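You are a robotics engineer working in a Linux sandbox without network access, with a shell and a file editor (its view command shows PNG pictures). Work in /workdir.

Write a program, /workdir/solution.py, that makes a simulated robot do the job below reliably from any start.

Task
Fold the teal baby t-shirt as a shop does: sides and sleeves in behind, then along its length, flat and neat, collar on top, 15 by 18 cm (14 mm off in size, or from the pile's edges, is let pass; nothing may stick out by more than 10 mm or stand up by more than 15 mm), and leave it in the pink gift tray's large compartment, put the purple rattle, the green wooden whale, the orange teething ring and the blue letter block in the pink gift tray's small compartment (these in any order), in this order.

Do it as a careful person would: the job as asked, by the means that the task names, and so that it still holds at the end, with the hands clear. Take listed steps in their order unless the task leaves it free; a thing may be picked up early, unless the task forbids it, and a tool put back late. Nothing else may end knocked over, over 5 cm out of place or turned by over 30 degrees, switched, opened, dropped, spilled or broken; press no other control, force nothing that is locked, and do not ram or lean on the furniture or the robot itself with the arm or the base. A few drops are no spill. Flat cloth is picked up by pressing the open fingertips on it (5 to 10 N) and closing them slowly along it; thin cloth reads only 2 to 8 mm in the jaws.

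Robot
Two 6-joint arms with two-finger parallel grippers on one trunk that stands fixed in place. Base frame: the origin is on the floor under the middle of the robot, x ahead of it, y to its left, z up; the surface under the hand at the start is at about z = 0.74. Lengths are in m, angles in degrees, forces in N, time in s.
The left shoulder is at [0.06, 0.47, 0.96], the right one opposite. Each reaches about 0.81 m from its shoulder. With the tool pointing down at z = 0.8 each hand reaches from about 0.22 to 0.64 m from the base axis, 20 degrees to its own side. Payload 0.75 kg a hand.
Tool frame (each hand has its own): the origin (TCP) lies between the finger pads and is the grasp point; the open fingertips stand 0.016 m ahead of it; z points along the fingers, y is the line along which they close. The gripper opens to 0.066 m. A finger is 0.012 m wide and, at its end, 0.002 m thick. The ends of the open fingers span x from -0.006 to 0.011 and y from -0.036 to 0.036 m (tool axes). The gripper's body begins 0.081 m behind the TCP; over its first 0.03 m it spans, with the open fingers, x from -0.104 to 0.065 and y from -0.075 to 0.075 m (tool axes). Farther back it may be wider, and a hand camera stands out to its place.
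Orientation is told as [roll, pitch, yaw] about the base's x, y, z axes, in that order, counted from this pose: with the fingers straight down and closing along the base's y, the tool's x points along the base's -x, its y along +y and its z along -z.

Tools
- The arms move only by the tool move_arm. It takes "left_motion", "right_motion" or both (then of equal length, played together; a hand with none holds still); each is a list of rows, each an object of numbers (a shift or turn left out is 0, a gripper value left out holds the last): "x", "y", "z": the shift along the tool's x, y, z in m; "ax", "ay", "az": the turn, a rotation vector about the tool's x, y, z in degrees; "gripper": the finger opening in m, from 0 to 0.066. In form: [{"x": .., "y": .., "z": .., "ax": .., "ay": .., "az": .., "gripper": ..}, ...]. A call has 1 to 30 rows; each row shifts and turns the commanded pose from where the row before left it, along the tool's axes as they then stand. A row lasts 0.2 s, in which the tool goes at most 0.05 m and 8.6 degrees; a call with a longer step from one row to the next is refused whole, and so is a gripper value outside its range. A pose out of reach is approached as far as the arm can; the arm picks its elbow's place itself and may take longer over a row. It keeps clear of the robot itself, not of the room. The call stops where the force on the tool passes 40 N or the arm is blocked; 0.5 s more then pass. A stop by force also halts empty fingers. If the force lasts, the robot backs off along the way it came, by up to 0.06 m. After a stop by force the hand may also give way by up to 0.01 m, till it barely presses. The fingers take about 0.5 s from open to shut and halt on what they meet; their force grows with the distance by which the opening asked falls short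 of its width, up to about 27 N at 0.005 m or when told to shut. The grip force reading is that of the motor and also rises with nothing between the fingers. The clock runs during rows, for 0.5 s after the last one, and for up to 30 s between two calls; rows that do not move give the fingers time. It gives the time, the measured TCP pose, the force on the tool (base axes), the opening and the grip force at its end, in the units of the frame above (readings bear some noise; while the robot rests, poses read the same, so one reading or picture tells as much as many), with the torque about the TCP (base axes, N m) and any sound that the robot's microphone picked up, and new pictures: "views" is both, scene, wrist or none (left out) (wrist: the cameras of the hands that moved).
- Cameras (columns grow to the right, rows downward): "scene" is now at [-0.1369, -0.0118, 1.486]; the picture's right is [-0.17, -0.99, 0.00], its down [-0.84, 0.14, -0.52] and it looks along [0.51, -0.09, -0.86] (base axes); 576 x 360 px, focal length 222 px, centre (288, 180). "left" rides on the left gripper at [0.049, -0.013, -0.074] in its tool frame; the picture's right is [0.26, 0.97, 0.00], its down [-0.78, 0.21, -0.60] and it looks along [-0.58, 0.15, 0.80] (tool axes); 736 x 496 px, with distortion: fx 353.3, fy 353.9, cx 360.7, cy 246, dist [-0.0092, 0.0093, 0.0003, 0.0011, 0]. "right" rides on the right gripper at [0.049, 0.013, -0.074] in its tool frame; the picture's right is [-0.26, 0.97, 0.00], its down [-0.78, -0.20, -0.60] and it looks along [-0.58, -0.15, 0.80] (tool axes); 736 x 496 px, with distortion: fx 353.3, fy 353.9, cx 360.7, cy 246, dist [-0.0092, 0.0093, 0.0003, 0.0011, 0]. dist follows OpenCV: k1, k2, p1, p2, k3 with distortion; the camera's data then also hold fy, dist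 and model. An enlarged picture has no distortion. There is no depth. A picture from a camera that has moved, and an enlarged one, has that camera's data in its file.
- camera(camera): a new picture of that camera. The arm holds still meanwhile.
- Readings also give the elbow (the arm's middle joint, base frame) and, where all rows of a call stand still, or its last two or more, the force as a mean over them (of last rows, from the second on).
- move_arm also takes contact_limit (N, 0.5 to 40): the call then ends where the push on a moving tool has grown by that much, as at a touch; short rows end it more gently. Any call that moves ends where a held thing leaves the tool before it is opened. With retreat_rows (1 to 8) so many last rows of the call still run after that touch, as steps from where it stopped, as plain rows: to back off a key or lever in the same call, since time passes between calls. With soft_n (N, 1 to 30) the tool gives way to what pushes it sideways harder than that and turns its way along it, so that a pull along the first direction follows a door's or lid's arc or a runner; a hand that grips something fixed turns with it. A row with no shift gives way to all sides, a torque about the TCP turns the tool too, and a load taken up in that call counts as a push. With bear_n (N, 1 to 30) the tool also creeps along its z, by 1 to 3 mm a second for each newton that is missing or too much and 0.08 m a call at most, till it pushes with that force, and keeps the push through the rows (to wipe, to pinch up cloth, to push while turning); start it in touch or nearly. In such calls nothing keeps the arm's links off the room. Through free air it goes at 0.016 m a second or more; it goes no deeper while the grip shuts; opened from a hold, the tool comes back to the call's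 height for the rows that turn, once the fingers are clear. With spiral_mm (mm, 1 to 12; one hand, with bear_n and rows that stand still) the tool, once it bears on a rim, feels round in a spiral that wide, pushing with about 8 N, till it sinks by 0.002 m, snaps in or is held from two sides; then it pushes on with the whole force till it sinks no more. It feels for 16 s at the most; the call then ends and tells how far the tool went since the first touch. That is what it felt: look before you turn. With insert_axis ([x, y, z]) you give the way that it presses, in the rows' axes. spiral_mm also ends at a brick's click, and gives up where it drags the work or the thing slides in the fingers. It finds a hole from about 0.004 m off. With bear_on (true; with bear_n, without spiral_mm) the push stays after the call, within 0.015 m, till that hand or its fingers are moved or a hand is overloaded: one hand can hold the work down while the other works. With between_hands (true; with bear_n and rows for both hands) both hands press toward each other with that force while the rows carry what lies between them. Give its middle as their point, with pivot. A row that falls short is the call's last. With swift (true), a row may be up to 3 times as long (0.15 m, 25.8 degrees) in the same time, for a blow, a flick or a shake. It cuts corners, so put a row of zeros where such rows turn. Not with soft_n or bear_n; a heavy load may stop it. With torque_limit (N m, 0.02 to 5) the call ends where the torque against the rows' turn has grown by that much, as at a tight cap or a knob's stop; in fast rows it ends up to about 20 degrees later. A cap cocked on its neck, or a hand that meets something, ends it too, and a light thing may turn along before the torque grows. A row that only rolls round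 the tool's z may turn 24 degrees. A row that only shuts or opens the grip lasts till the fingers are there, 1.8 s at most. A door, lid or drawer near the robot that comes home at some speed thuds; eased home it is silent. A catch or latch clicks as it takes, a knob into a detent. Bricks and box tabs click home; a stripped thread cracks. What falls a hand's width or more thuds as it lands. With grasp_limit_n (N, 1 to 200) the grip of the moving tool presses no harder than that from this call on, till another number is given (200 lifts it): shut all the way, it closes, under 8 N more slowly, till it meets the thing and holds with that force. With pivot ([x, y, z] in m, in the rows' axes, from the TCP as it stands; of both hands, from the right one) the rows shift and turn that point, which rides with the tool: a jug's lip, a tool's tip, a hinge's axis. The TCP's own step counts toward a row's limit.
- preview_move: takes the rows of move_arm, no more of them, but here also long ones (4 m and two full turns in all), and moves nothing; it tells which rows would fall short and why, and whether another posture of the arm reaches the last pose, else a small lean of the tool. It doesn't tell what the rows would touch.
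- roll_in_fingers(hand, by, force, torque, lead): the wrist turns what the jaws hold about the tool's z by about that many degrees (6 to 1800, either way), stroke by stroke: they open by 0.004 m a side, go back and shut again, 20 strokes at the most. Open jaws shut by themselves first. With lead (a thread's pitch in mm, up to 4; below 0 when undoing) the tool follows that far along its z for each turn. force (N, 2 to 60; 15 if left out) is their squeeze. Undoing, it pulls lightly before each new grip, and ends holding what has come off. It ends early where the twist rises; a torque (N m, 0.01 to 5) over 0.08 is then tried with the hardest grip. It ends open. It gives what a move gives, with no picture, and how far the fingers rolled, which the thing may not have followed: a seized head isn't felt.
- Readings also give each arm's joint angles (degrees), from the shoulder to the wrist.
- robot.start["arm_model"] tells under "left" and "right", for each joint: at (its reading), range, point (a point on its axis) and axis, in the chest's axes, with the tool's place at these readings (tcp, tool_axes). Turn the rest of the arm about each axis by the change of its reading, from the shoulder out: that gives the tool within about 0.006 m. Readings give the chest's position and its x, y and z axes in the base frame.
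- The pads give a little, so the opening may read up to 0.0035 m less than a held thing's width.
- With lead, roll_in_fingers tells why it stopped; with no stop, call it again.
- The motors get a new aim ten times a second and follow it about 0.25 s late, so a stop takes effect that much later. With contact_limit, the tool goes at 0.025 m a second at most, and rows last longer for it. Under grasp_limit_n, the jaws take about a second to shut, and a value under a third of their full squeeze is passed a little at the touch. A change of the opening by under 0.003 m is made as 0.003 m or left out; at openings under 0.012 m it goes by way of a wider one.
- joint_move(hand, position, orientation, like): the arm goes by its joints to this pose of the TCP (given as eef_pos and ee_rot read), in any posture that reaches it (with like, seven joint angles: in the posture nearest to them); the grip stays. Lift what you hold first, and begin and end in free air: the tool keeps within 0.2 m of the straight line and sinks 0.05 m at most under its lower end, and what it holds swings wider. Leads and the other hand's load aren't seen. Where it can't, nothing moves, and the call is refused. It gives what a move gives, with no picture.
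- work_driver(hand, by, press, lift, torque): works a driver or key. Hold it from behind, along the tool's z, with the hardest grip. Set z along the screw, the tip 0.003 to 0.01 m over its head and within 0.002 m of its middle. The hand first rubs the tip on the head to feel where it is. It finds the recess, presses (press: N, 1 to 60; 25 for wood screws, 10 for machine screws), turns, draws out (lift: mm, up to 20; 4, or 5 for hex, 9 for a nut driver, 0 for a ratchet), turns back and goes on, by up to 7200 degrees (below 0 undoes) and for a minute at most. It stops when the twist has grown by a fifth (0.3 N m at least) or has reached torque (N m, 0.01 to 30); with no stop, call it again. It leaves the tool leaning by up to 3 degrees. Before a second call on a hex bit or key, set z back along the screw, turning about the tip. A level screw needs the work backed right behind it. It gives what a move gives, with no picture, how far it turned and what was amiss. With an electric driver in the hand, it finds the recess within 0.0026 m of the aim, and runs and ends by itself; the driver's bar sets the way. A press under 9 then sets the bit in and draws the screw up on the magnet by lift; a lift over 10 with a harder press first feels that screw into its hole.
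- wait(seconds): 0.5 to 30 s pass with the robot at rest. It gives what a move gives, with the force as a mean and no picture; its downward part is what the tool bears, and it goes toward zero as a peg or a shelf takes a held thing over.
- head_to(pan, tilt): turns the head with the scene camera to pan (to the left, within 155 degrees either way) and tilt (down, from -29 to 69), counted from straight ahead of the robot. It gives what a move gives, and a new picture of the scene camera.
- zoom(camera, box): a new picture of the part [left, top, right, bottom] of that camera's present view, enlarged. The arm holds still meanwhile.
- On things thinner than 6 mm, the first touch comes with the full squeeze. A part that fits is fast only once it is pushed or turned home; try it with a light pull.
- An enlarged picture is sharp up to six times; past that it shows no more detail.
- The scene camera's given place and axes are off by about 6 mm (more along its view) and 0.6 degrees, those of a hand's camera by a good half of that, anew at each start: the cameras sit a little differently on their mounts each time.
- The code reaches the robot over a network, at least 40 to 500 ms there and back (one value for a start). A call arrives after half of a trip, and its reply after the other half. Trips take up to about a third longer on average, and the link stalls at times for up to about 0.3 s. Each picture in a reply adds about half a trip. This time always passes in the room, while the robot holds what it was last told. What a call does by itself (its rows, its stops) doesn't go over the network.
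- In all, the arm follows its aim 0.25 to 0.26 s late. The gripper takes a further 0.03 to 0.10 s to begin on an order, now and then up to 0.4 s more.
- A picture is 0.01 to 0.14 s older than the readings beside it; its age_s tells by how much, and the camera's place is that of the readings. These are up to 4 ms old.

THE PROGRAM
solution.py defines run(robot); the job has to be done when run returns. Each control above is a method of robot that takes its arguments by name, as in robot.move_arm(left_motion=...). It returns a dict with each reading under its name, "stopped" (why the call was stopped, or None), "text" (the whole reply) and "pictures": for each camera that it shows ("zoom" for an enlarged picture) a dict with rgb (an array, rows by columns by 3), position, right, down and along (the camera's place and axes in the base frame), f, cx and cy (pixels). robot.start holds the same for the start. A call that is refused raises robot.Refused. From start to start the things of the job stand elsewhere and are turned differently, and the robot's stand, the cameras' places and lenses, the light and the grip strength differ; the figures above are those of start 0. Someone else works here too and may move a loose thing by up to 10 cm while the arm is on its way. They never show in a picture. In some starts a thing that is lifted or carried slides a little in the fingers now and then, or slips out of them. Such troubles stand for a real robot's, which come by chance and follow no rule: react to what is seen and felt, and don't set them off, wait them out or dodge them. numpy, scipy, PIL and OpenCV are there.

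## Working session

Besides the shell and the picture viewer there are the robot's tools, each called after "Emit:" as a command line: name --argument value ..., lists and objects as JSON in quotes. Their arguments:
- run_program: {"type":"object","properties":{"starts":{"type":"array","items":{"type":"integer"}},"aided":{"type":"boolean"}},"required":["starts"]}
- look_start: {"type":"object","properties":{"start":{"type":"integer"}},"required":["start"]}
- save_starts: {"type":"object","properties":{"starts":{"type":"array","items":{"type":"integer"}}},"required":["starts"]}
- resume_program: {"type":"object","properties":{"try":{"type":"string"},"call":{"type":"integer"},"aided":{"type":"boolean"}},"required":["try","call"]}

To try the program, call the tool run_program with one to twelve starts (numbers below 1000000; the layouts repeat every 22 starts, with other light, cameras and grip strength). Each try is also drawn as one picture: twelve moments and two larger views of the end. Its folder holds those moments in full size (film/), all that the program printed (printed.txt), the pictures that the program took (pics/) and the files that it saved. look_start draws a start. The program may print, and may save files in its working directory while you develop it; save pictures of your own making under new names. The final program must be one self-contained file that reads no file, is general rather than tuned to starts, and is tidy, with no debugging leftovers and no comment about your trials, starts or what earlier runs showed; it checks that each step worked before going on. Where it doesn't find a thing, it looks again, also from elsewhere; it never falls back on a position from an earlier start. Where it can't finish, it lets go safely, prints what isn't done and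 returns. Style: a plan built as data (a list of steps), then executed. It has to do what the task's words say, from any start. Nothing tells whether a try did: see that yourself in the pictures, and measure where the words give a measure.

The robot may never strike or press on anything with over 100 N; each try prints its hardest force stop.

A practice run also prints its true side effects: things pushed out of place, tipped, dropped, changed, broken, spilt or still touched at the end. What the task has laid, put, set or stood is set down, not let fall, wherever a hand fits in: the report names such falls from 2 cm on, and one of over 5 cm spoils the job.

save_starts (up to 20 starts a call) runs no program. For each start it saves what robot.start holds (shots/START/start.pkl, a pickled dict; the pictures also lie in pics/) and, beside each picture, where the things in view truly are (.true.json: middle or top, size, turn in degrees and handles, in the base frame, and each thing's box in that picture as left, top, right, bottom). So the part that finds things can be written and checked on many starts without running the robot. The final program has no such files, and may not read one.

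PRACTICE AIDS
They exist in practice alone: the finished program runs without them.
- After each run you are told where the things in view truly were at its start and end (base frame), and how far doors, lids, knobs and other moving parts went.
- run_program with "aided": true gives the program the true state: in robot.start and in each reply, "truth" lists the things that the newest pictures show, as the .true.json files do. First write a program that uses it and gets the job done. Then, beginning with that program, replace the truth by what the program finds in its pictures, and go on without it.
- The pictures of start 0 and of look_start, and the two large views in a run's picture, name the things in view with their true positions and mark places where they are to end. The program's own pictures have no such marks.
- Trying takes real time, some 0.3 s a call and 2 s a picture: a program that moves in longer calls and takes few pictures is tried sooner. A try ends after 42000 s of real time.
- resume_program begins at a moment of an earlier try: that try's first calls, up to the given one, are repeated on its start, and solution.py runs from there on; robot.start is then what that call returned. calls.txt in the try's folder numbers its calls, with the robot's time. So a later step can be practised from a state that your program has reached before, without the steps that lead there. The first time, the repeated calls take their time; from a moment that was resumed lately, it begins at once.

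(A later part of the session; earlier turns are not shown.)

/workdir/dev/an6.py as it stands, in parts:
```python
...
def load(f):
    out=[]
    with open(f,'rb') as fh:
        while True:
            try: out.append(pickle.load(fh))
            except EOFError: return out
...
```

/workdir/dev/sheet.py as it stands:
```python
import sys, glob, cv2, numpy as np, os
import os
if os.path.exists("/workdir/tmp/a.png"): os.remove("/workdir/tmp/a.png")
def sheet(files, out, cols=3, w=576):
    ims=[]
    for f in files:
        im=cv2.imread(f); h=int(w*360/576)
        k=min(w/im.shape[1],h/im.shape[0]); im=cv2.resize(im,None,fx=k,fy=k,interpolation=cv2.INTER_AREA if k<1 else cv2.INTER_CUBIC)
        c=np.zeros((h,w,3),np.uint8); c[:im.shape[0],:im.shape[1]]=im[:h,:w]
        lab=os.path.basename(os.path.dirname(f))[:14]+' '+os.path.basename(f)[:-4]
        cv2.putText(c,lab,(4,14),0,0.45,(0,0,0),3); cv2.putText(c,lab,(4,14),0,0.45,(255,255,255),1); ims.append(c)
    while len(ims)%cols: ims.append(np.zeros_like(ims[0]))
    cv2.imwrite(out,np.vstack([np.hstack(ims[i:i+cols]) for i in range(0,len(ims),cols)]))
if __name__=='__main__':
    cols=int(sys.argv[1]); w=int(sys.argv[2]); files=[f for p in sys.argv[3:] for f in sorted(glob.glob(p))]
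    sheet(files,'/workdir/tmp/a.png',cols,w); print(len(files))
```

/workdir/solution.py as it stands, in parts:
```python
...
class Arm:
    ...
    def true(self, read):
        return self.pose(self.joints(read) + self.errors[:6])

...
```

View /workdir/tmp/a.png

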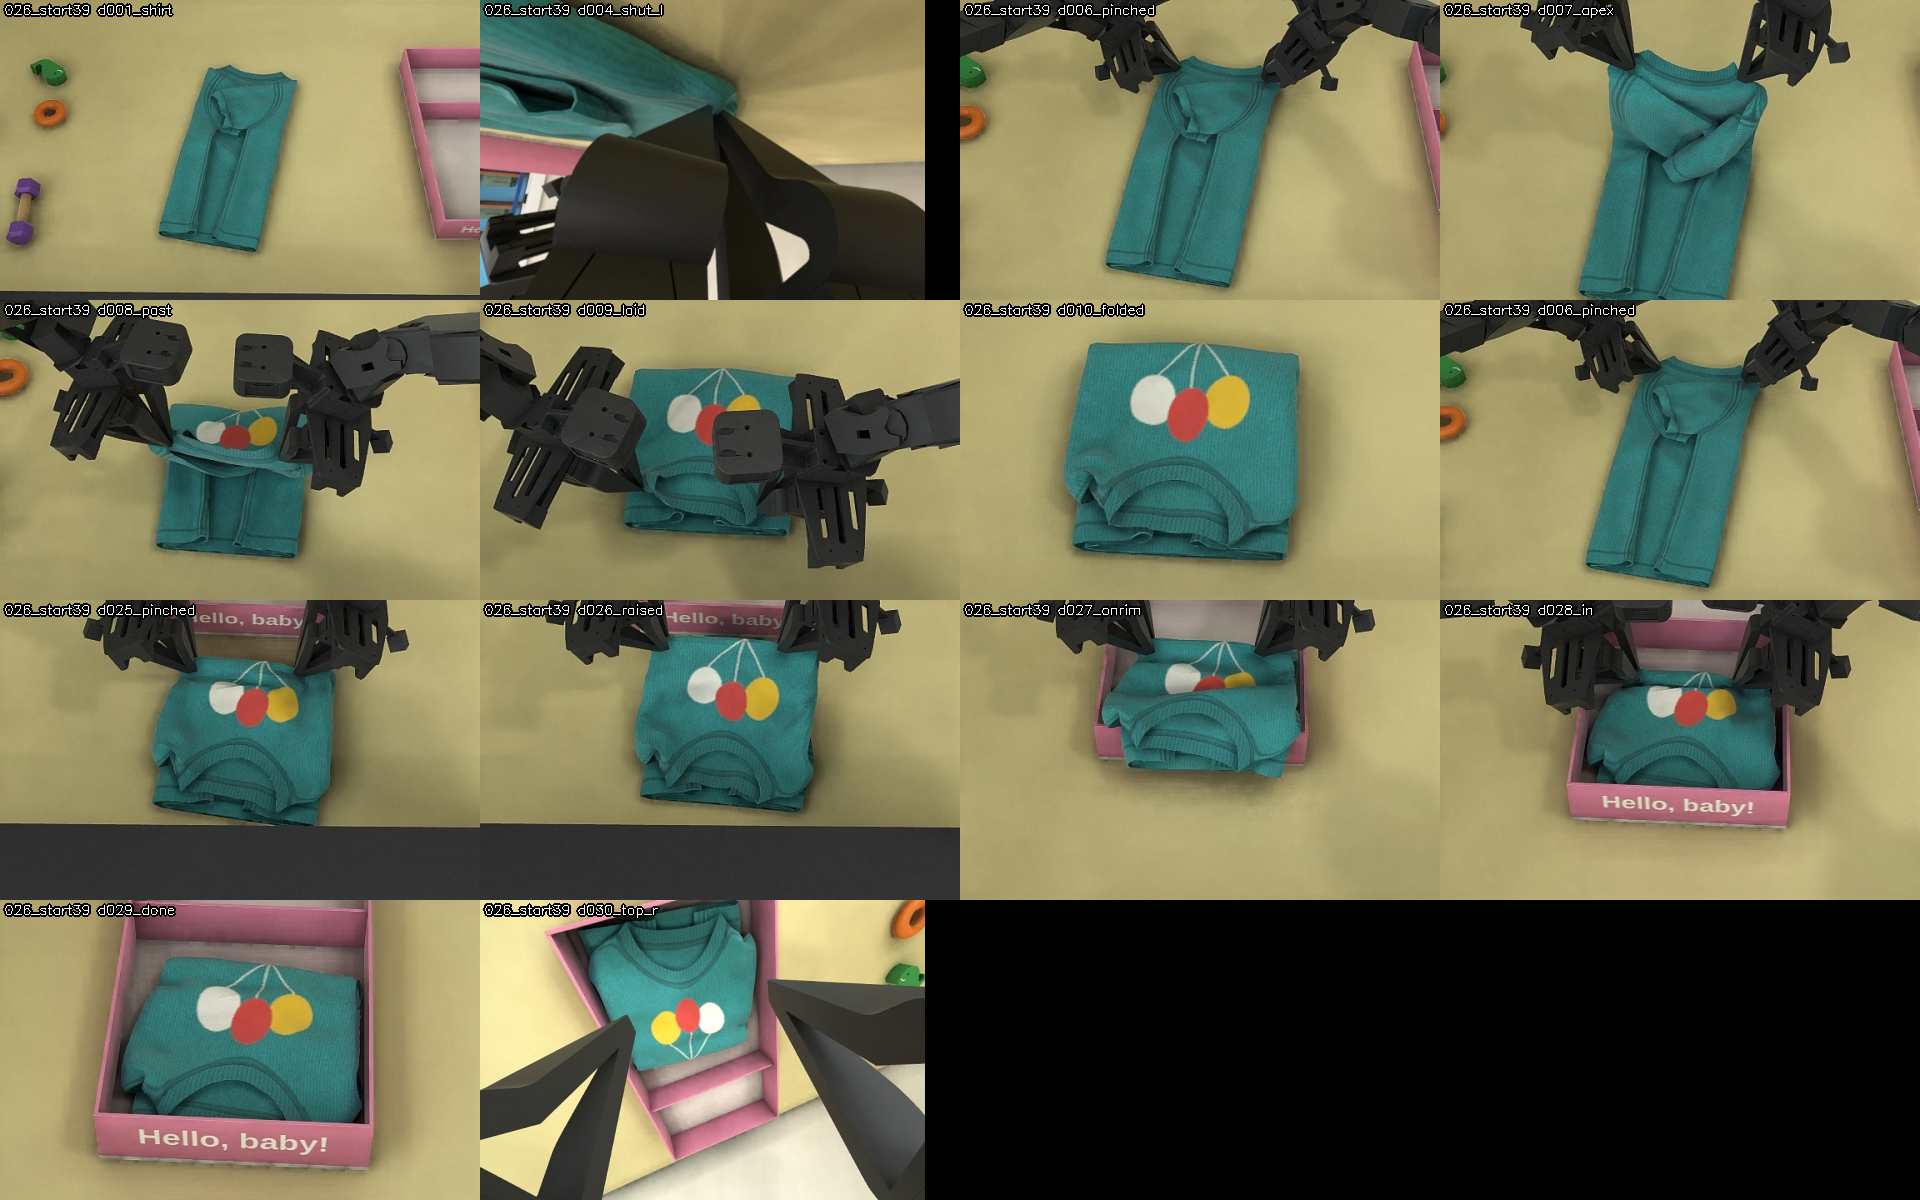

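```bash
cd /workdir && ls runs/017_start114 runs/019_start114 | grep jpg | tr '\n' ' '; grep '^#' runs/017_start114/log.txt | cut -c1-220; grep '^#' runs/019_start114/log.txt | cut -c1-220; sed -n '/^def run/,$p' runs/019_start114/solution.py | head -80; python3 dev/sheet.py 4 480 runs/017_start114/d*.jpg runs/019_start114/d*.jpg
```

```text
d001_pack.jpg d002_wall_r.jpg d003_tray.jpg d004_press_l.jpg d005_press_r.jpg d006_shut_l.jpg d007_shut_r.jpg d008_hang.jpg d009_hang_r.jpg d010_low.jpg d011_laid.jpg d012_laid_r.jpg d013_done.jpg d014_stereo_r.jpg d015_stereo_r.jpg d016_stereo_r.jpg d017_stereo_r.jpg d001_press_l.jpg d002_o41_l.jpg d003_o25_l.jpg d004_o13_l.jpg d005_shut_l.jpg d006_up_l.jpg d007_hang.jpg d008_hang_r.jpg d009_low.jpg d010_laid.jpg d011_laid_r.jpg d012_done.jpg d013_stereo_r.jpg d014_stereo_r.jpg d015_stereo_r.jpg d016_stereo_r.jpg # pack Frame(0.2565, 0.0957, 0.2) end skew 1.8 len [-0.002  0.177] wid [-0.078  0.078] {'name': 'teal baby t-shirt', 'centre': [0.331, 0.095, 0.752], 'corners': [[0.263, 0.022, 0.745], [0.427, 0.024, 0.759], [0.421, 0.17
# Frame(0.4530, -0.3750, 13.0) Frame(0.3580, -0.1000, -1.0)
# tilts [30, 30]
# {'name': 'teal baby t-shirt', 'centre': [0.386, -0.015, 0.771], 'corners': [[0.305, -0.173, 0.757], [0.466, 0.043, 0.774], [0.45, 0.125, 0.755], [0.283, -0.134, 0.761]], 'top_z': 0.819, 'own_corners': [[0.305, -0.148, 
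# tilts [28, 28] [31, 31]
# {'left': np.float64(0.0010997376089966213), 'right': np.float64(-0.0002627010849488567)}
# {'name': 'teal baby t-shirt', 'centre': [0.361, -0.093, 0.759], 'corners': [[0.272, -0.18, 0.76], [0.429, -0.159, 0.754], [0.412, -0.012, 0.759], [0.248, -0.043, 0.759]], 'top_z': 0.788, 'own_corners': [[0.272, -0.144,
def run_no(): return int(os.path.basename(os.getcwd()).split('_')[0])
def restored(robot, folder, pan=0, tilt=52):
    first = pickle.load(open('/workdir/shots/4/start.pkl', 'rb')); now = robot.start
    robot.start = first; rig = Rig(robot); robot.start = now
    recs = []
    with open('/workdir/runs/%s/trace.pkl' % folder, 'rb') as f:
        while True:
            try: recs.append(pickle.load(f))
            except EOFError: break
    rec = [r for r in recs if r[1]['time'] <= now.get('time', 1e9) + 1e-6][-1]
    rig.reply, rig.scene_errors = rec[1], rec[3]
    for h, a in rig.arms.items(): a.command, a.aim, a.trim, a.errors = rec[2][h]
    rig.turn_head(pan, tilt)
    return rig
#dbg}


def park_pose(hand):
    return vec(0.3, 0.46 * SIDE[hand], 0.97), orient(0)


def find_shirt(rig):
    """The flat shirt's frame, with its origin in the middle of the hem."""
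    for point, width in ((vec(0.45, 0.03, TABLE), 0.85), (vec(0.45, 0.03, TABLE), 1.4)):
        view = rig.look(point, width)
        count, labels, stats, _ = cv2.connectedComponentsWithStats(cloth_mask(view))
        edge = cloth_edge(view)
        if count < 2 or len(edge) < 40:
            continue
        rows, cols = np.nonzero(labels == 1 + stats[1:, 4].argmax())
        middle = view.points(vec(cols.mean(), rows.mean()), CLOTH)[0]
        fits = [fit_outline(view.points(edge, CLOTH), SHIRT, Frame(*(middle - SHIRT_MIDDLE * unit(a))[:2], a), 0.01)
                for a in (0, -30, 30)]
        shirt, share = max(fits, key=lambda fit: fit[1])
        if share > 0.6:
            return shirt
    raise Failure("the flat shirt is not to be seen")


# Places over the shirt from which the left hand's camera sees its outline: u, v, height, heading, tilt.
SURVEY = [(0.03, 0.19, 0.19, -40, 0), (0.03, 0.0, 0.13, 5, 0), (0.15, 0.09, 0.09, -30, 0),
          (0.21, 0.19, 0.11, -95, 0), (0.17, 0.0, 0.11, -50, 22)]


def survey(rig):
    rig.turn_head(0, 52)
    rig.go({hand: park_pose(hand) for hand in HANDS}, opening=OPEN, step=0.04)
    shirt = find_shirt(rig)
    scene_views = [rig.look(shirt.at(0.17, 0), 0.65)]
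    hand_views = {hand: [] for hand in HANDS}
    for hand in HANDS:
        for u, v, height, heading, tilt in SURVEY:
            tip = shirt.at(u, v * SIDE[hand], height)
            tip[0] = max(tip[0], 0.28)
            rig.go({hand: rig.arms[hand].leaned(tip, orient(heading * SIDE[hand], tilt))}, step=0.04, rest=1)
            hand_views[hand].append(rig.look_with(hand))
        rig.go({hand: park_pose(hand)}, step=0.04)
    scene_views.append(rig.look(shirt.at(0.17, 0), 0.65))
    shirt, agreement = rig.calibrate(scene_views, hand_views, shirt)
    return shirt


# ------------------------------------------------------------ cloth moves

def lower(rig, poses, heights, opening=None):
    """Bring the hands down over their poses in stages, trimming away what they miss sideways."""
    def above(height):
        return {hand: rig.arms[hand].leaned(tip + height * UP, axes) if height > 0.05 else (tip + height * UP, axes)
                for hand, (tip, axes) in poses.items()}
    rig.go(above(0.075), above(heights[0]), opening=opening)
    for height in heights[1:]:
        for hand in poses:
            arm = rig.arms[hand]
            arm.trim = np.clip(arm.trim + 0.8 * (arm.aim[0] - rig.where(hand)[0]) * (1, 1, 0), -0.012, 0.012)
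        rig.go(above(height), step=0.01)


def press(rig, poses, force):
    """Press the fingertips down: lightly first, then in full from the height at which they have come to rest."""
    def pushing(push):
33
```

View /workdir/tmp/a.png

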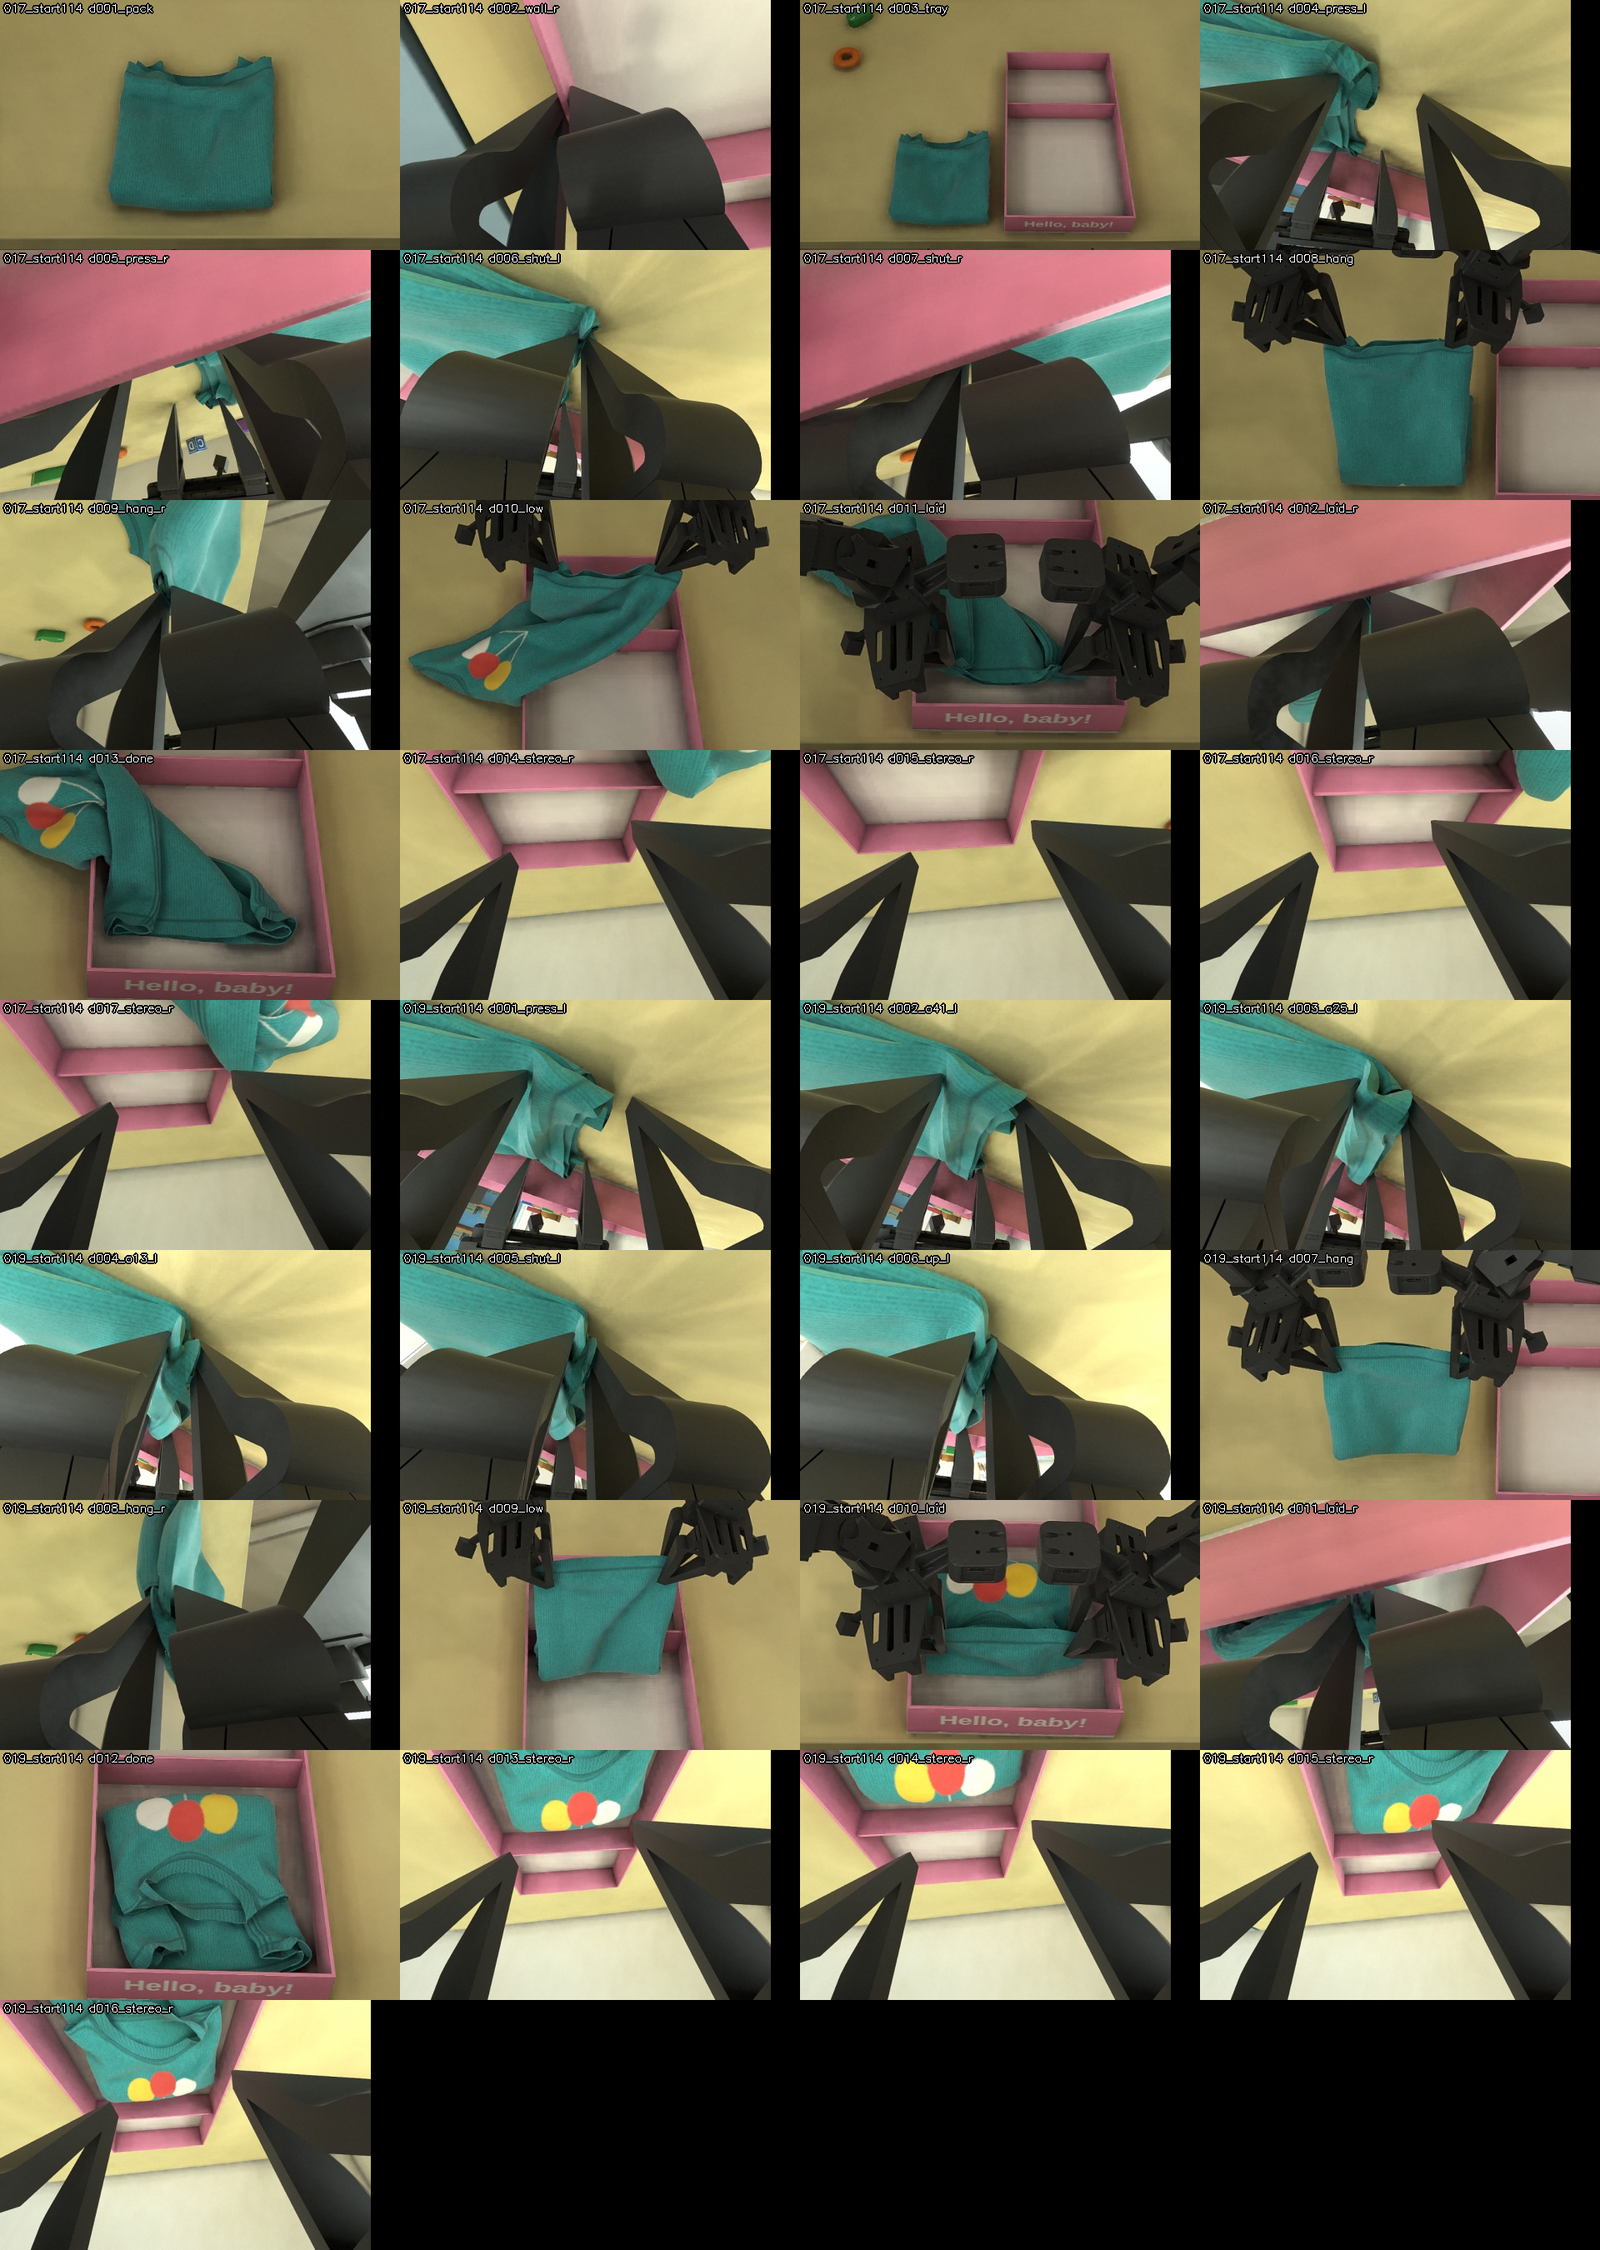

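```bash
cd /workdir && sed -n '/STEP fold the right/,/STEP fold the shirt along/p' runs/025_start27/log.txt | cut -c1-200 | grep -v '^park'; python3 dev/sheet.py 3 620 runs/025_start27/d023* runs/025_start27/d025* runs/025_start27/d027* runs/025_start27/d032* runs/025_start27/d040* runs/025_start34/d01[0-1]* runs/022_start39/d02[5-8]*shirt*
```

```text
# STEP fold the right side and sleeve in 0
# CALL 116
# shirt Frame(0.2917, -0.0503, 22.4) 1.0
lower     w561 t170.5 | l [344  19 790] e[4 1 2] r[0 0 0] F[0 2 3] o50.4 g0 | r [559 -48 786] e[-2  0  2] r[0 0 0] F[-11  -9   2] o50.1 g0 
lower     w562 t171.6 | l [341  17 772] e[ 1 -1  2] r[0 0 0] F[ 2 -2  3] o50.4 g0 | r [560 -47 767] e[-1  1  1] r[0 0 0] F[-10  -8   2] o50.1 g0 
lower     w565 t172.4 | l [340  18 760] e[1 0 0] r[0 0 0] F[ 1 -3  4] o50.4 g0 | r [561 -46 757] e[0 1 1] r[0 0 0] F[-8 -6  3] o50.1 g0 
press     w584 t174.1 | l [340  18 748] e[ 2 -2  4] r[ 0 -1  0] F[-3  5  8] o50.4 g0 | r [561 -46 746] e[3 5 9] r[1 0 0] F[ 0 -1  8] o50.1 g0 
press     w600 t175.3 | l [340  18 747] e[ 4 -5 10] r[-1 -1  0] F[ 0  1 14] o50.4 g0 | r [561 -46 746] e[ 6 10 18] r[ 2 -1  0] F[-4 -2 10] o50.1 g0 
slide     w634 t179.0 | l [370  98 747] e[ -4 -15   7] r[-1 -1  0] F[  5 -10  13] o50.1 g0 | r [528 -76 744] e[ 9  4 11] r[ 1 -1  0] F[-3 -5  8] o50.1 g0 
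slide     w647 t180.1 | l [378 108 747] e[ -5 -16   7] r[-1 -1 -1] F[ 3 -9 12] o50.1 g0 | r [527 -77 744] e[12  2 11] r[ 1 -1  0] F[12  8  9] o50.4 g0 
withdraw  w662 t182.1 | l [381 129 835] e[ -1   5 -15] r[2 1 0] F[ 0  1 -6] o50.4 g0 | r [510 -78 833] e[ -5   1 -17] r[-1  2  0] F[ 6  6 -4] o50.1 g0 
withdraw  w663 t183.5 | l [384 263 874] e[ 2 -1 -6] r[1 1 0] F[ 8 -5 -1] o50.4 g0 
# shirt Frame(0.3022, 0.0892, -15.0) 0.9
lower     w669 t190.9 | l [385 114 791] e[4 0 3] r[0 0 0] F[ 2 -2  3] o50.4 g0 | r [514 -69 789] e[-3  3  5] r[1 0 0] F[-5 -4  2] o50.1 g0 
lower     w670 t191.9 | l [383 115 771] e[2 0 1] r[0 0 0] F[ 2 -2  3] o50.4 g0 | r [517 -70 767] e[-1  2  1] r[0 0 0] F[-5 -6  2] o50.1 g0 
lower     w672 t192.8 | l [382 115 761] e[1 0 1] r[0 0 0] F[ 2 -2  3] o50.4 g0 | r [518 -70 758] e[1 2 2] r[1 0 0] F[2 2 3] o50.1 g0 
press     w690 t194.5 | l [382 115 747] e[ 2 -1  2] r[ 0 -1  0] F[-2  2  7] o50.4 g0 | r [518 -71 744] e[3 3 5] r[ 1 -1  0] F[2 3 6] o50.1 g0 
press     w704 t195.8 | l [382 115 747] e[ 4 -4  8] r[-1 -1  0] F[-4  5 15] o50.1 g0 | r [518 -71 743] e[ 6  6 14] r[ 1 -1  0] F[-4 -4 12] o50.1 g0 
slide     w719 t197.1 | l [382 114 747] e[9 2 8] r[-1 -1  0] F[-3  7 14] o50.4 g0 | r [521 -69 743] e[ 0 11 13] r[ 1 -1  0] F[ 5  6 13] o50.1 g0 
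slide     w729 t198.0 | l [381 110 746] e[12  5  8] r[-1 -1  1] F[-3  9 14] o50.4 g1 | r [522 -70 744] e[-4 16 13] r[ 2 -1  1] F[-10  -5  13] o49.8 g0 
withdraw  w744 t199.9 | l [369 111 835] e[  0   5 -15] r[1 1 0] F[ 0  1 -6] o50.4 g0 | r [520 -85 834] e[ -6   0 -16] r[-1  2  0] F[11 10 -3] o50.1 g0 
withdraw  w745 t201.4 | l [371 245 875] e[ 2  0 -5] r[1 1 0] F[ 8 -6 -1] o50.4 g0 
# shirt Frame(0.2958, 0.0807, -13.5) 0.94
# fold 1 Frame(0.2959, 0.0808, -14.2) 1.0 475 (array([0.0789, 0.0762]), array([0.02, 0.31]))
lower     w752 t209.3 | l [283 -48 775] e[ 2  3 -3] r[1 0 0] F[-7 16  1] o23.2 g0 | r [ 472 -161  786] e[-1  3  8] r[1 0 0] F[2 0 3] o23.2 g0 
lower     w753 t210.4 | l [283 -49 762] e[2 2 0] r[1 0 0] F[-6 15  2] o23.2 g0 | r [ 472 -161  762] e[-1  2  0] r[1 0 0] F[0 0 3] o23.2 g0 
lower     w755 t211.5 | l [282 -51 751] e[1 0 0] r[1 0 0] F[-4 11  2] o23.2 g0 | r [ 473 -162  751] e[0 1 0] r[1 0 0] F[1 2 3] o23.2 g0 
press     w767 t212.9 | l [282 -51 746] e[ 3 -2  9] r[0 0 0] F[-2  4 12] o22.1 g0 | r [ 473 -162  742] e[2 3 4] r[ 1 -1  0] F[-3 -1  8] o23.0 g0 
press     w776 t214.0 | l [282 -51 746] e[ 5 -4 10] r[ 0 -1  0] F[-4 11 12] o22.1 g0 | r [ 473 -162  742] e[5 5 9] r[ 2 -1  0] F[-5 -3 12] o23.0 g0 
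pinch     w797 t216.3 | l [281 -52 745] e[0 0 0] r[0 0 0] F[-3  9 11] o12.3 g0 | r [ 472 -163  741] e[0 0 0] r[0 0 0] F[-4 -2 15] o13.4 g0 stopped in row 2 (right hand): the held thing left the tool; 
pinch     w814 t218.0 | l [282 -52 746] e[0 0 1] r[0 0 0] F[ 1 -4  3] o2.2 g26 | r [ 473 -163  742] e[1 0 1] r[0 0 0] F[0 0 2] o2.5 g26 
pinch     w822 t219.0 | l [281 -50 753] e[ -1   2 -11] r[1 0 0] F[  8 -20  -5] o2.2 g26 | r [ 469 -168  748] e[ -4  -5 -12] r[-1  1  0] F[ 0  0 -6] o2.5 g26 
carry_ove w866 t223.8 | l [306  41 776] e[ 0 -4  8] r[-1 -1  0] F[ 0 -2  3] o2.0 g25 | r [529  24 767] e[ 1 -4  1] r[ 0  0 -1] F[ -7 -10   3] o2.2 g26 
# fold -1 Frame(0.2875, 0.0735, -13.1) 1.0 375 (array([0.071, 0.08 ]), array([0.02, 0.23]))
# wanted [0.063      0.07176341] lines [0.06444336 0.07903078] tilts [25, 39]
fold_side w897 t225.7 | l [301  58 761] e[-2 -2 -1] r[0 0 0] F[ 5 -6 -4] o2.0 g25 | r [527  43 763] e[ 3 -1  3] r[0 0 0] F[-1 -1  2] o2.2 g26 
# fold -1 Frame(0.2860, 0.0803, -15.5) 1.0 353 (array([0.0672, 0.0693]), array([0.02, 0.21]))
# wanted [0.063      0.07176341] lines [0.06344915 0.07730308] tilts [25, 41]
fold_side w917 t227.0 | l [300  67 757] e[-2 -2 -5] r[0 0 0] F[ 5 -7 -6] o2.0 g25 | r [526  43 762] e[ 3 -1  2] r[0 0 0] F[2 3 2] o2.2 g26 
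# fold -1 Frame(0.2853, 0.0875, -17.8) 1.0 378 (array([0.0661, 0.0656]), array([0.02, 0.2 ]))
# wanted [0.063      0.07176341] lines [0.06360705 0.07593239] tilts [25, 31]
fold_side w943 t228.7 | l [299  72 758] e[-1 -3 -4] r[0 0 0] F[ 5 -6 -5] o2.0 g25 | r [520  43 754] e[-1 -2 -6] r[-1  0  0] F[-3 -3  0] o2.2 g26 
# fold -1 Frame(0.2842, 0.0928, -19.1) 1.0 412 (array([0.0663, 0.0658]), array([0.02, 0.3 ]))
# wanted [0.063      0.07176341] lines [0.06275427 0.07540655] tilts [25, 30]
fold_side w961 t229.9 | l [298  79 758] e[-1 -3 -4] r[0 0 0] F[ 5 -6 -6] o2.0 g25 | r [520  44 761] e[ 1 -2  1] r[-1  0  0] F[-10 -12   2] o2.2 g26 
# fold -1 Frame(0.2834, 0.0984, -20.1) 1.0 426 (array([0.0656, 0.0665]), array([0.02, 0.31]))
fold_side w1035 t236.7 | l [298  79 759] e[-2 -2 -3] r[0 0 0] F[ 4 -4 -5] o16.0 g0 | r [520  45 762] e[ 1 -1  2] r[0 0 0] F[-7 -8  2] o16.2 g0 
# fold -1 Frame(0.2834, 0.0975, -19.7) 1.0 421 (array([0.0676, 0.069 ]), array([0.02, 0.31]))
withdraw  w1054 t238.6 | l [294  83 842] e[-5  2 -8] r[0 1 0] F[ 0  1 -6] o16.0 g0 | r [519  43 832] e[  0  -3 -18] r[-1  1  0] F[12 14 -3] o16.2 g0 
withdraw  w1055 t240.1 | l [299 218 878] e[ 0 -4 -2] r[-1  0  0] F[ 7 -3 -2] o16.0 g0 
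# fold -1 Frame(0.2831, 0.0978, -19.4) 0.94 742 (array([0.0681, 0.0707]), array([0.02, 0.31]))
# truth top 0.765 corners [333 -72] [323  74] [-6 76] [  0 -69] own [  4 -13  13] [-5 35 16] [251 -41  12] [261  54  22] neck [334  -3]
# STEP fold the shirt along its length 0
10
```

View /workdir/tmp/a.png

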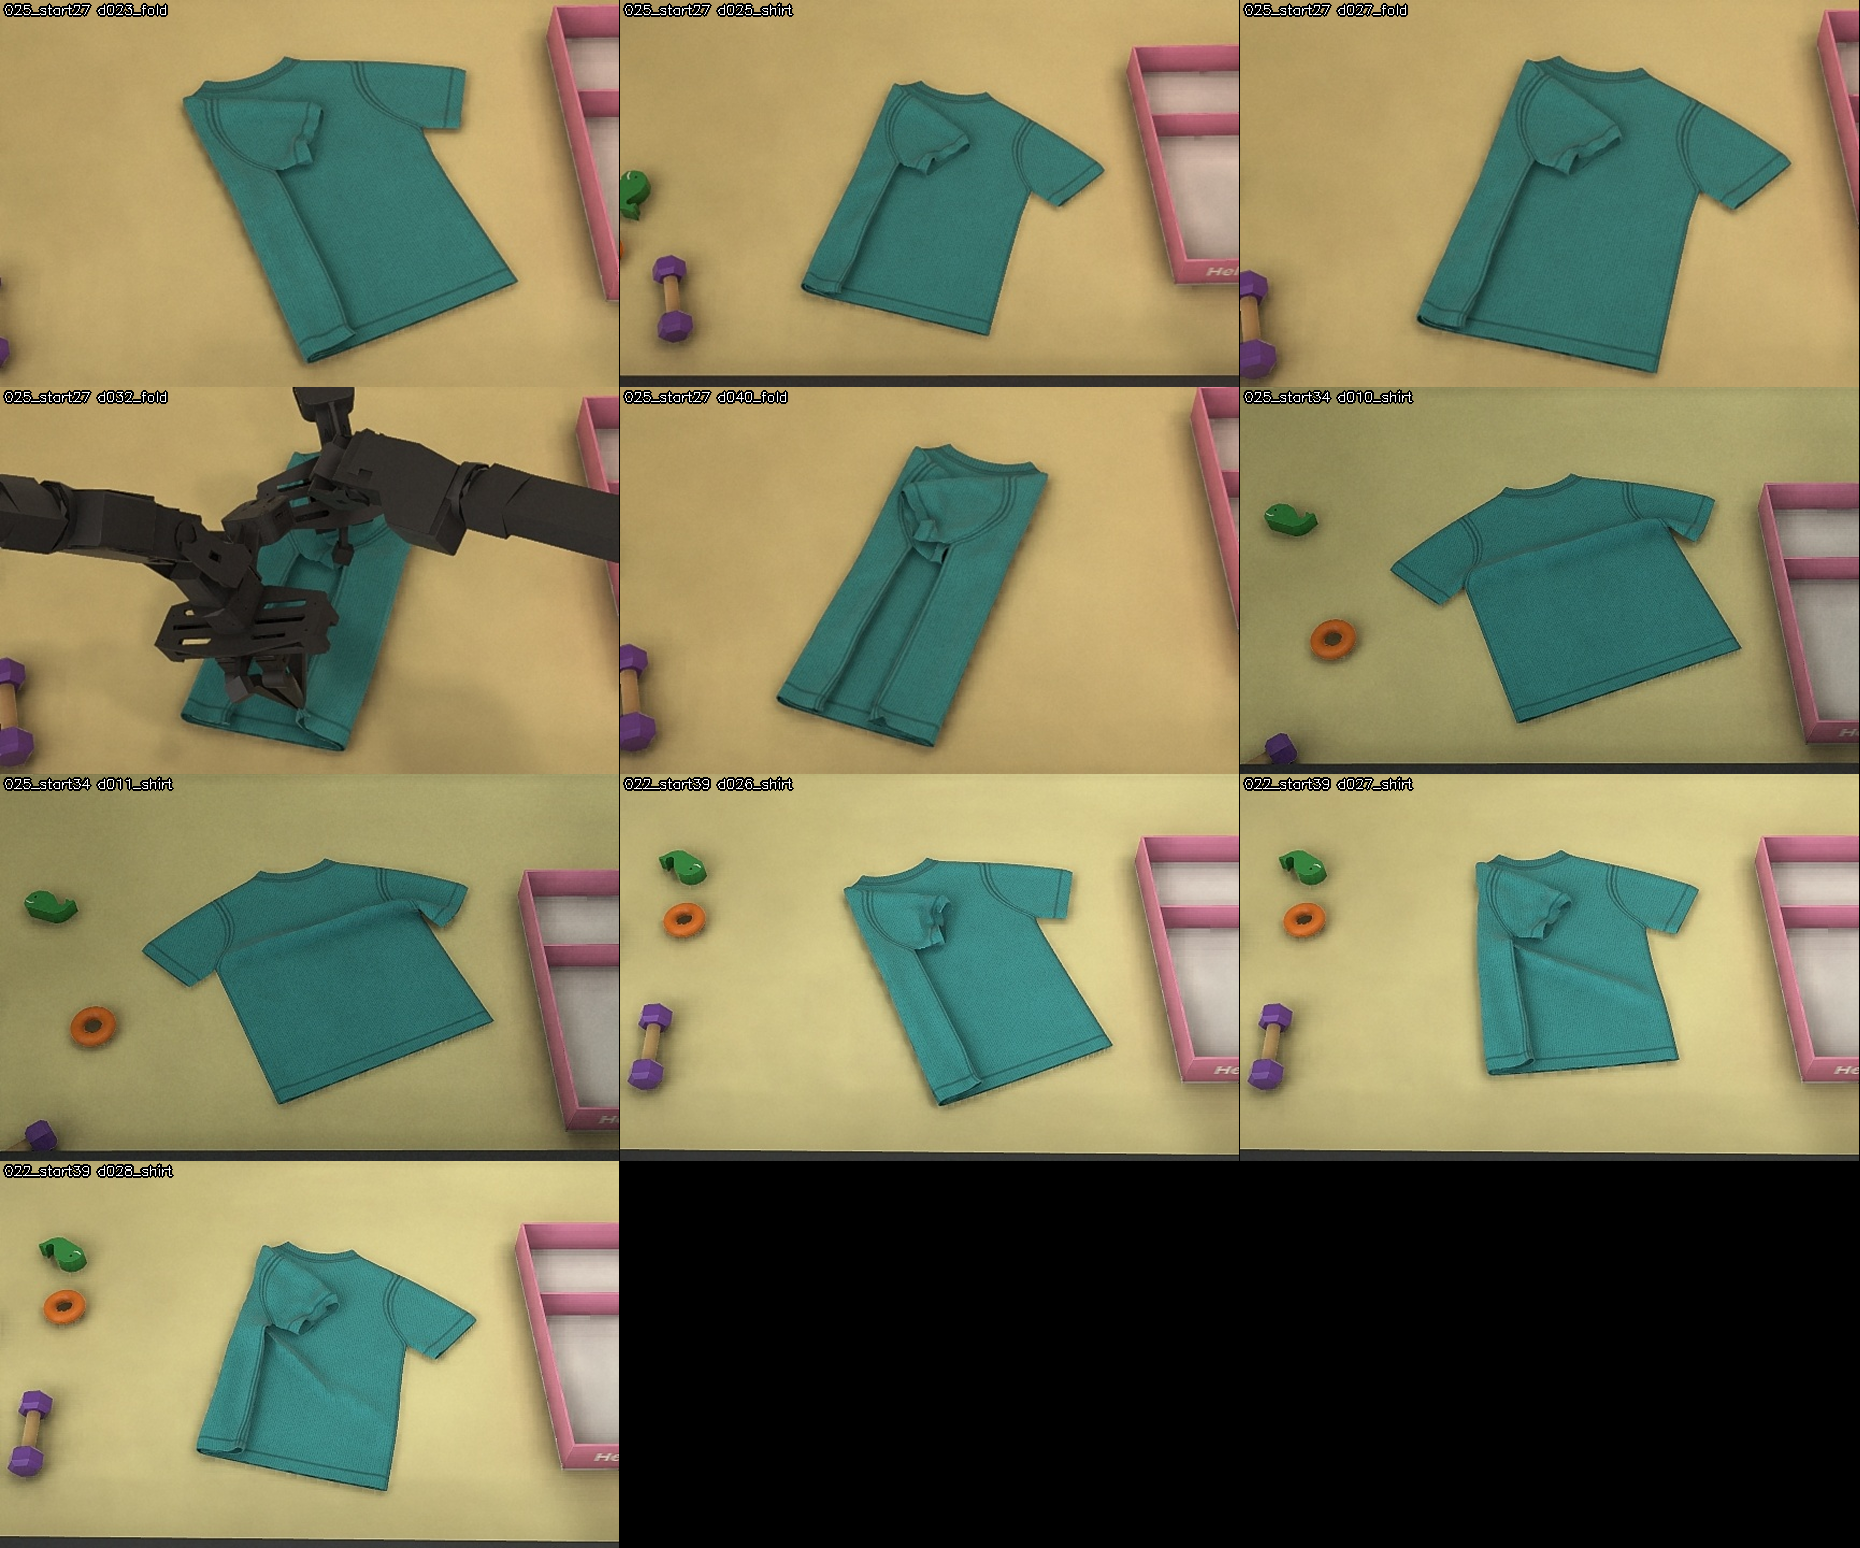

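```bash
cd /workdir && grep -n 'bring_shirt\|def slide' -A1 runs/022_start39/solution.py | cut -c1-220; for r in runs/02[0-5]*; do echo $r $(grep '^# shirt' $r/log.txt | head -5 | sed 's/# shirt Frame//' | tr '\n' ' '); done; python3 - <<'EOF'
import json,glob,numpy as np
for k in range(22):
    t=json.load(open(glob.glob('shots/%d/pics/*scene.true.json'%k)[0]))
    t=t if isinstance(t,list) else t.get('things',t)
    s=[a for a in t if 'shirt' in a['name']][0]
    c=np.array(s['own_corners']); hem=(c[0]+c[1])/2; n=np.array(s['neck'])
    print(k,hem[:2].round(3),round(np.degrees(np.arctan2(*(n-hem)[1::-1])),1),end=' | ')
EOF
```

```text
701:def slide(rig, frame, goal, spots, force=8):
702-    """Press the open hands on the cloth at {hand: (u, v, height)} and slide it from its frame to the goal."""
--
959:def bring_shirt(job, goal, spots):
960-    for _ in range(3):
--
972:        shirt = bring_shirt(job, FOLD_STATION[hand], {other: (0.23, -0.045 * side, 0.01), hand: (0.12, 0.095 * side, 0.004)})
973-        shirt, line = measure_fold(rig, shirt, job.folds, -side)
--
977:        shirt = bring_shirt(job, FOLD_STATION[hand], {h: (0.17, 0.09 * SIDE[h], 0.004) for h in HANDS})
978-        wanted = HALF_WIDTH
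runs/020_start1
runs/020_start12
runs/020_start15
runs/020_start16
runs/020_start2
runs/020_start21
runs/020_start6
runs/020_start9
runs/021_start34 (0.2033, 0.0350, -4.3) 1.0 (0.1981, 0.0378, -4.0) 1.0 (0.3103, -0.0776, 22.0) 1.0 (0.2991, -0.0638, 26.7) 1.0 (0.3122, -0.0233, 14.5) 0.9
runs/021_start39 (0.1778, 0.0799, -4.1) 1.0 (0.2007, 0.0770, -4.0) 1.0 (0.3109, -0.0757, 22.2) 1.0 (0.3010, -0.0668, 27.1) 1.0 (0.2876, 0.0790, -14.5) 1.0
runs/022_start34 (0.2033, 0.0350, -4.3) 1.0 (0.1982, 0.0378, -4.0) 1.0 (0.3062, -0.0711, 21.3) 1.0 (0.2989, -0.0632, 22.8) 0.74 (0.3033, -0.0713, 21.9) 0.73
runs/022_start39 (0.1778, 0.0799, -4.1) 1.0 (0.2011, 0.0767, -4.0) 1.0 (0.3080, -0.0699, 20.7) 1.0 (0.2963, -0.0579, 21.4) 1.0 (0.3007, 0.0153, 6.5) 0.79
runs/023_start39
runs/024_start39
runs/025_start27 (0.2580, 0.0883, -5.4) 1.0 (0.2674, 0.0924, -5.6) 1.0 (0.2995, -0.0779, 23.0) 0.95 (0.3015, -0.0612, 21.1) 0.95 (0.3002, -0.0623, 20.4) 0.93
runs/025_start34 (0.2033, 0.0350, -4.3) 1.0 (0.1980, 0.0378, -4.0) 1.0 (0.2931, -0.0748, 18.9) 0.67 (0.2920, -0.0545, 16.4) 0.54 (0.2993, -0.0642, 18.5) 0.54
0 [0.262 0.009] 2.8 | 1 [0.2   0.003] 3.6 | 2 [0.278 0.011] -0.4 | 3 [0.268 0.052] -2.1 | 4 [0.26  0.005] 0.3 | 5 [0.264 0.093] -5.2 | 6 [ 0.264 -0.046] 5.9 | 7 [0.25  0.034] -3.8 | 8 [0.29  0.082] -4.3 | 9 [0.258 0.002] 4.6 | 10 [0.284 0.044] -0.1 | 11 [0.208 0.031] -1.6 | 12 [0.201 0.039] -4.5 | 13 [0.238 0.006] -0.3 | 14 [0.268 0.066] -3.4 | 15 [0.314 0.04 ] -0.2 | 16 [0.274 0.076] -0.3 | 17 [0.198 0.078] -3.5 | 18 [0.274 0.066] 0.4 | 19 [0.282 0.03 ] 0.1 | 20 [0.242 0.046] 0.3 | 21 [0.292 0.07 ] 5.9 | 
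```

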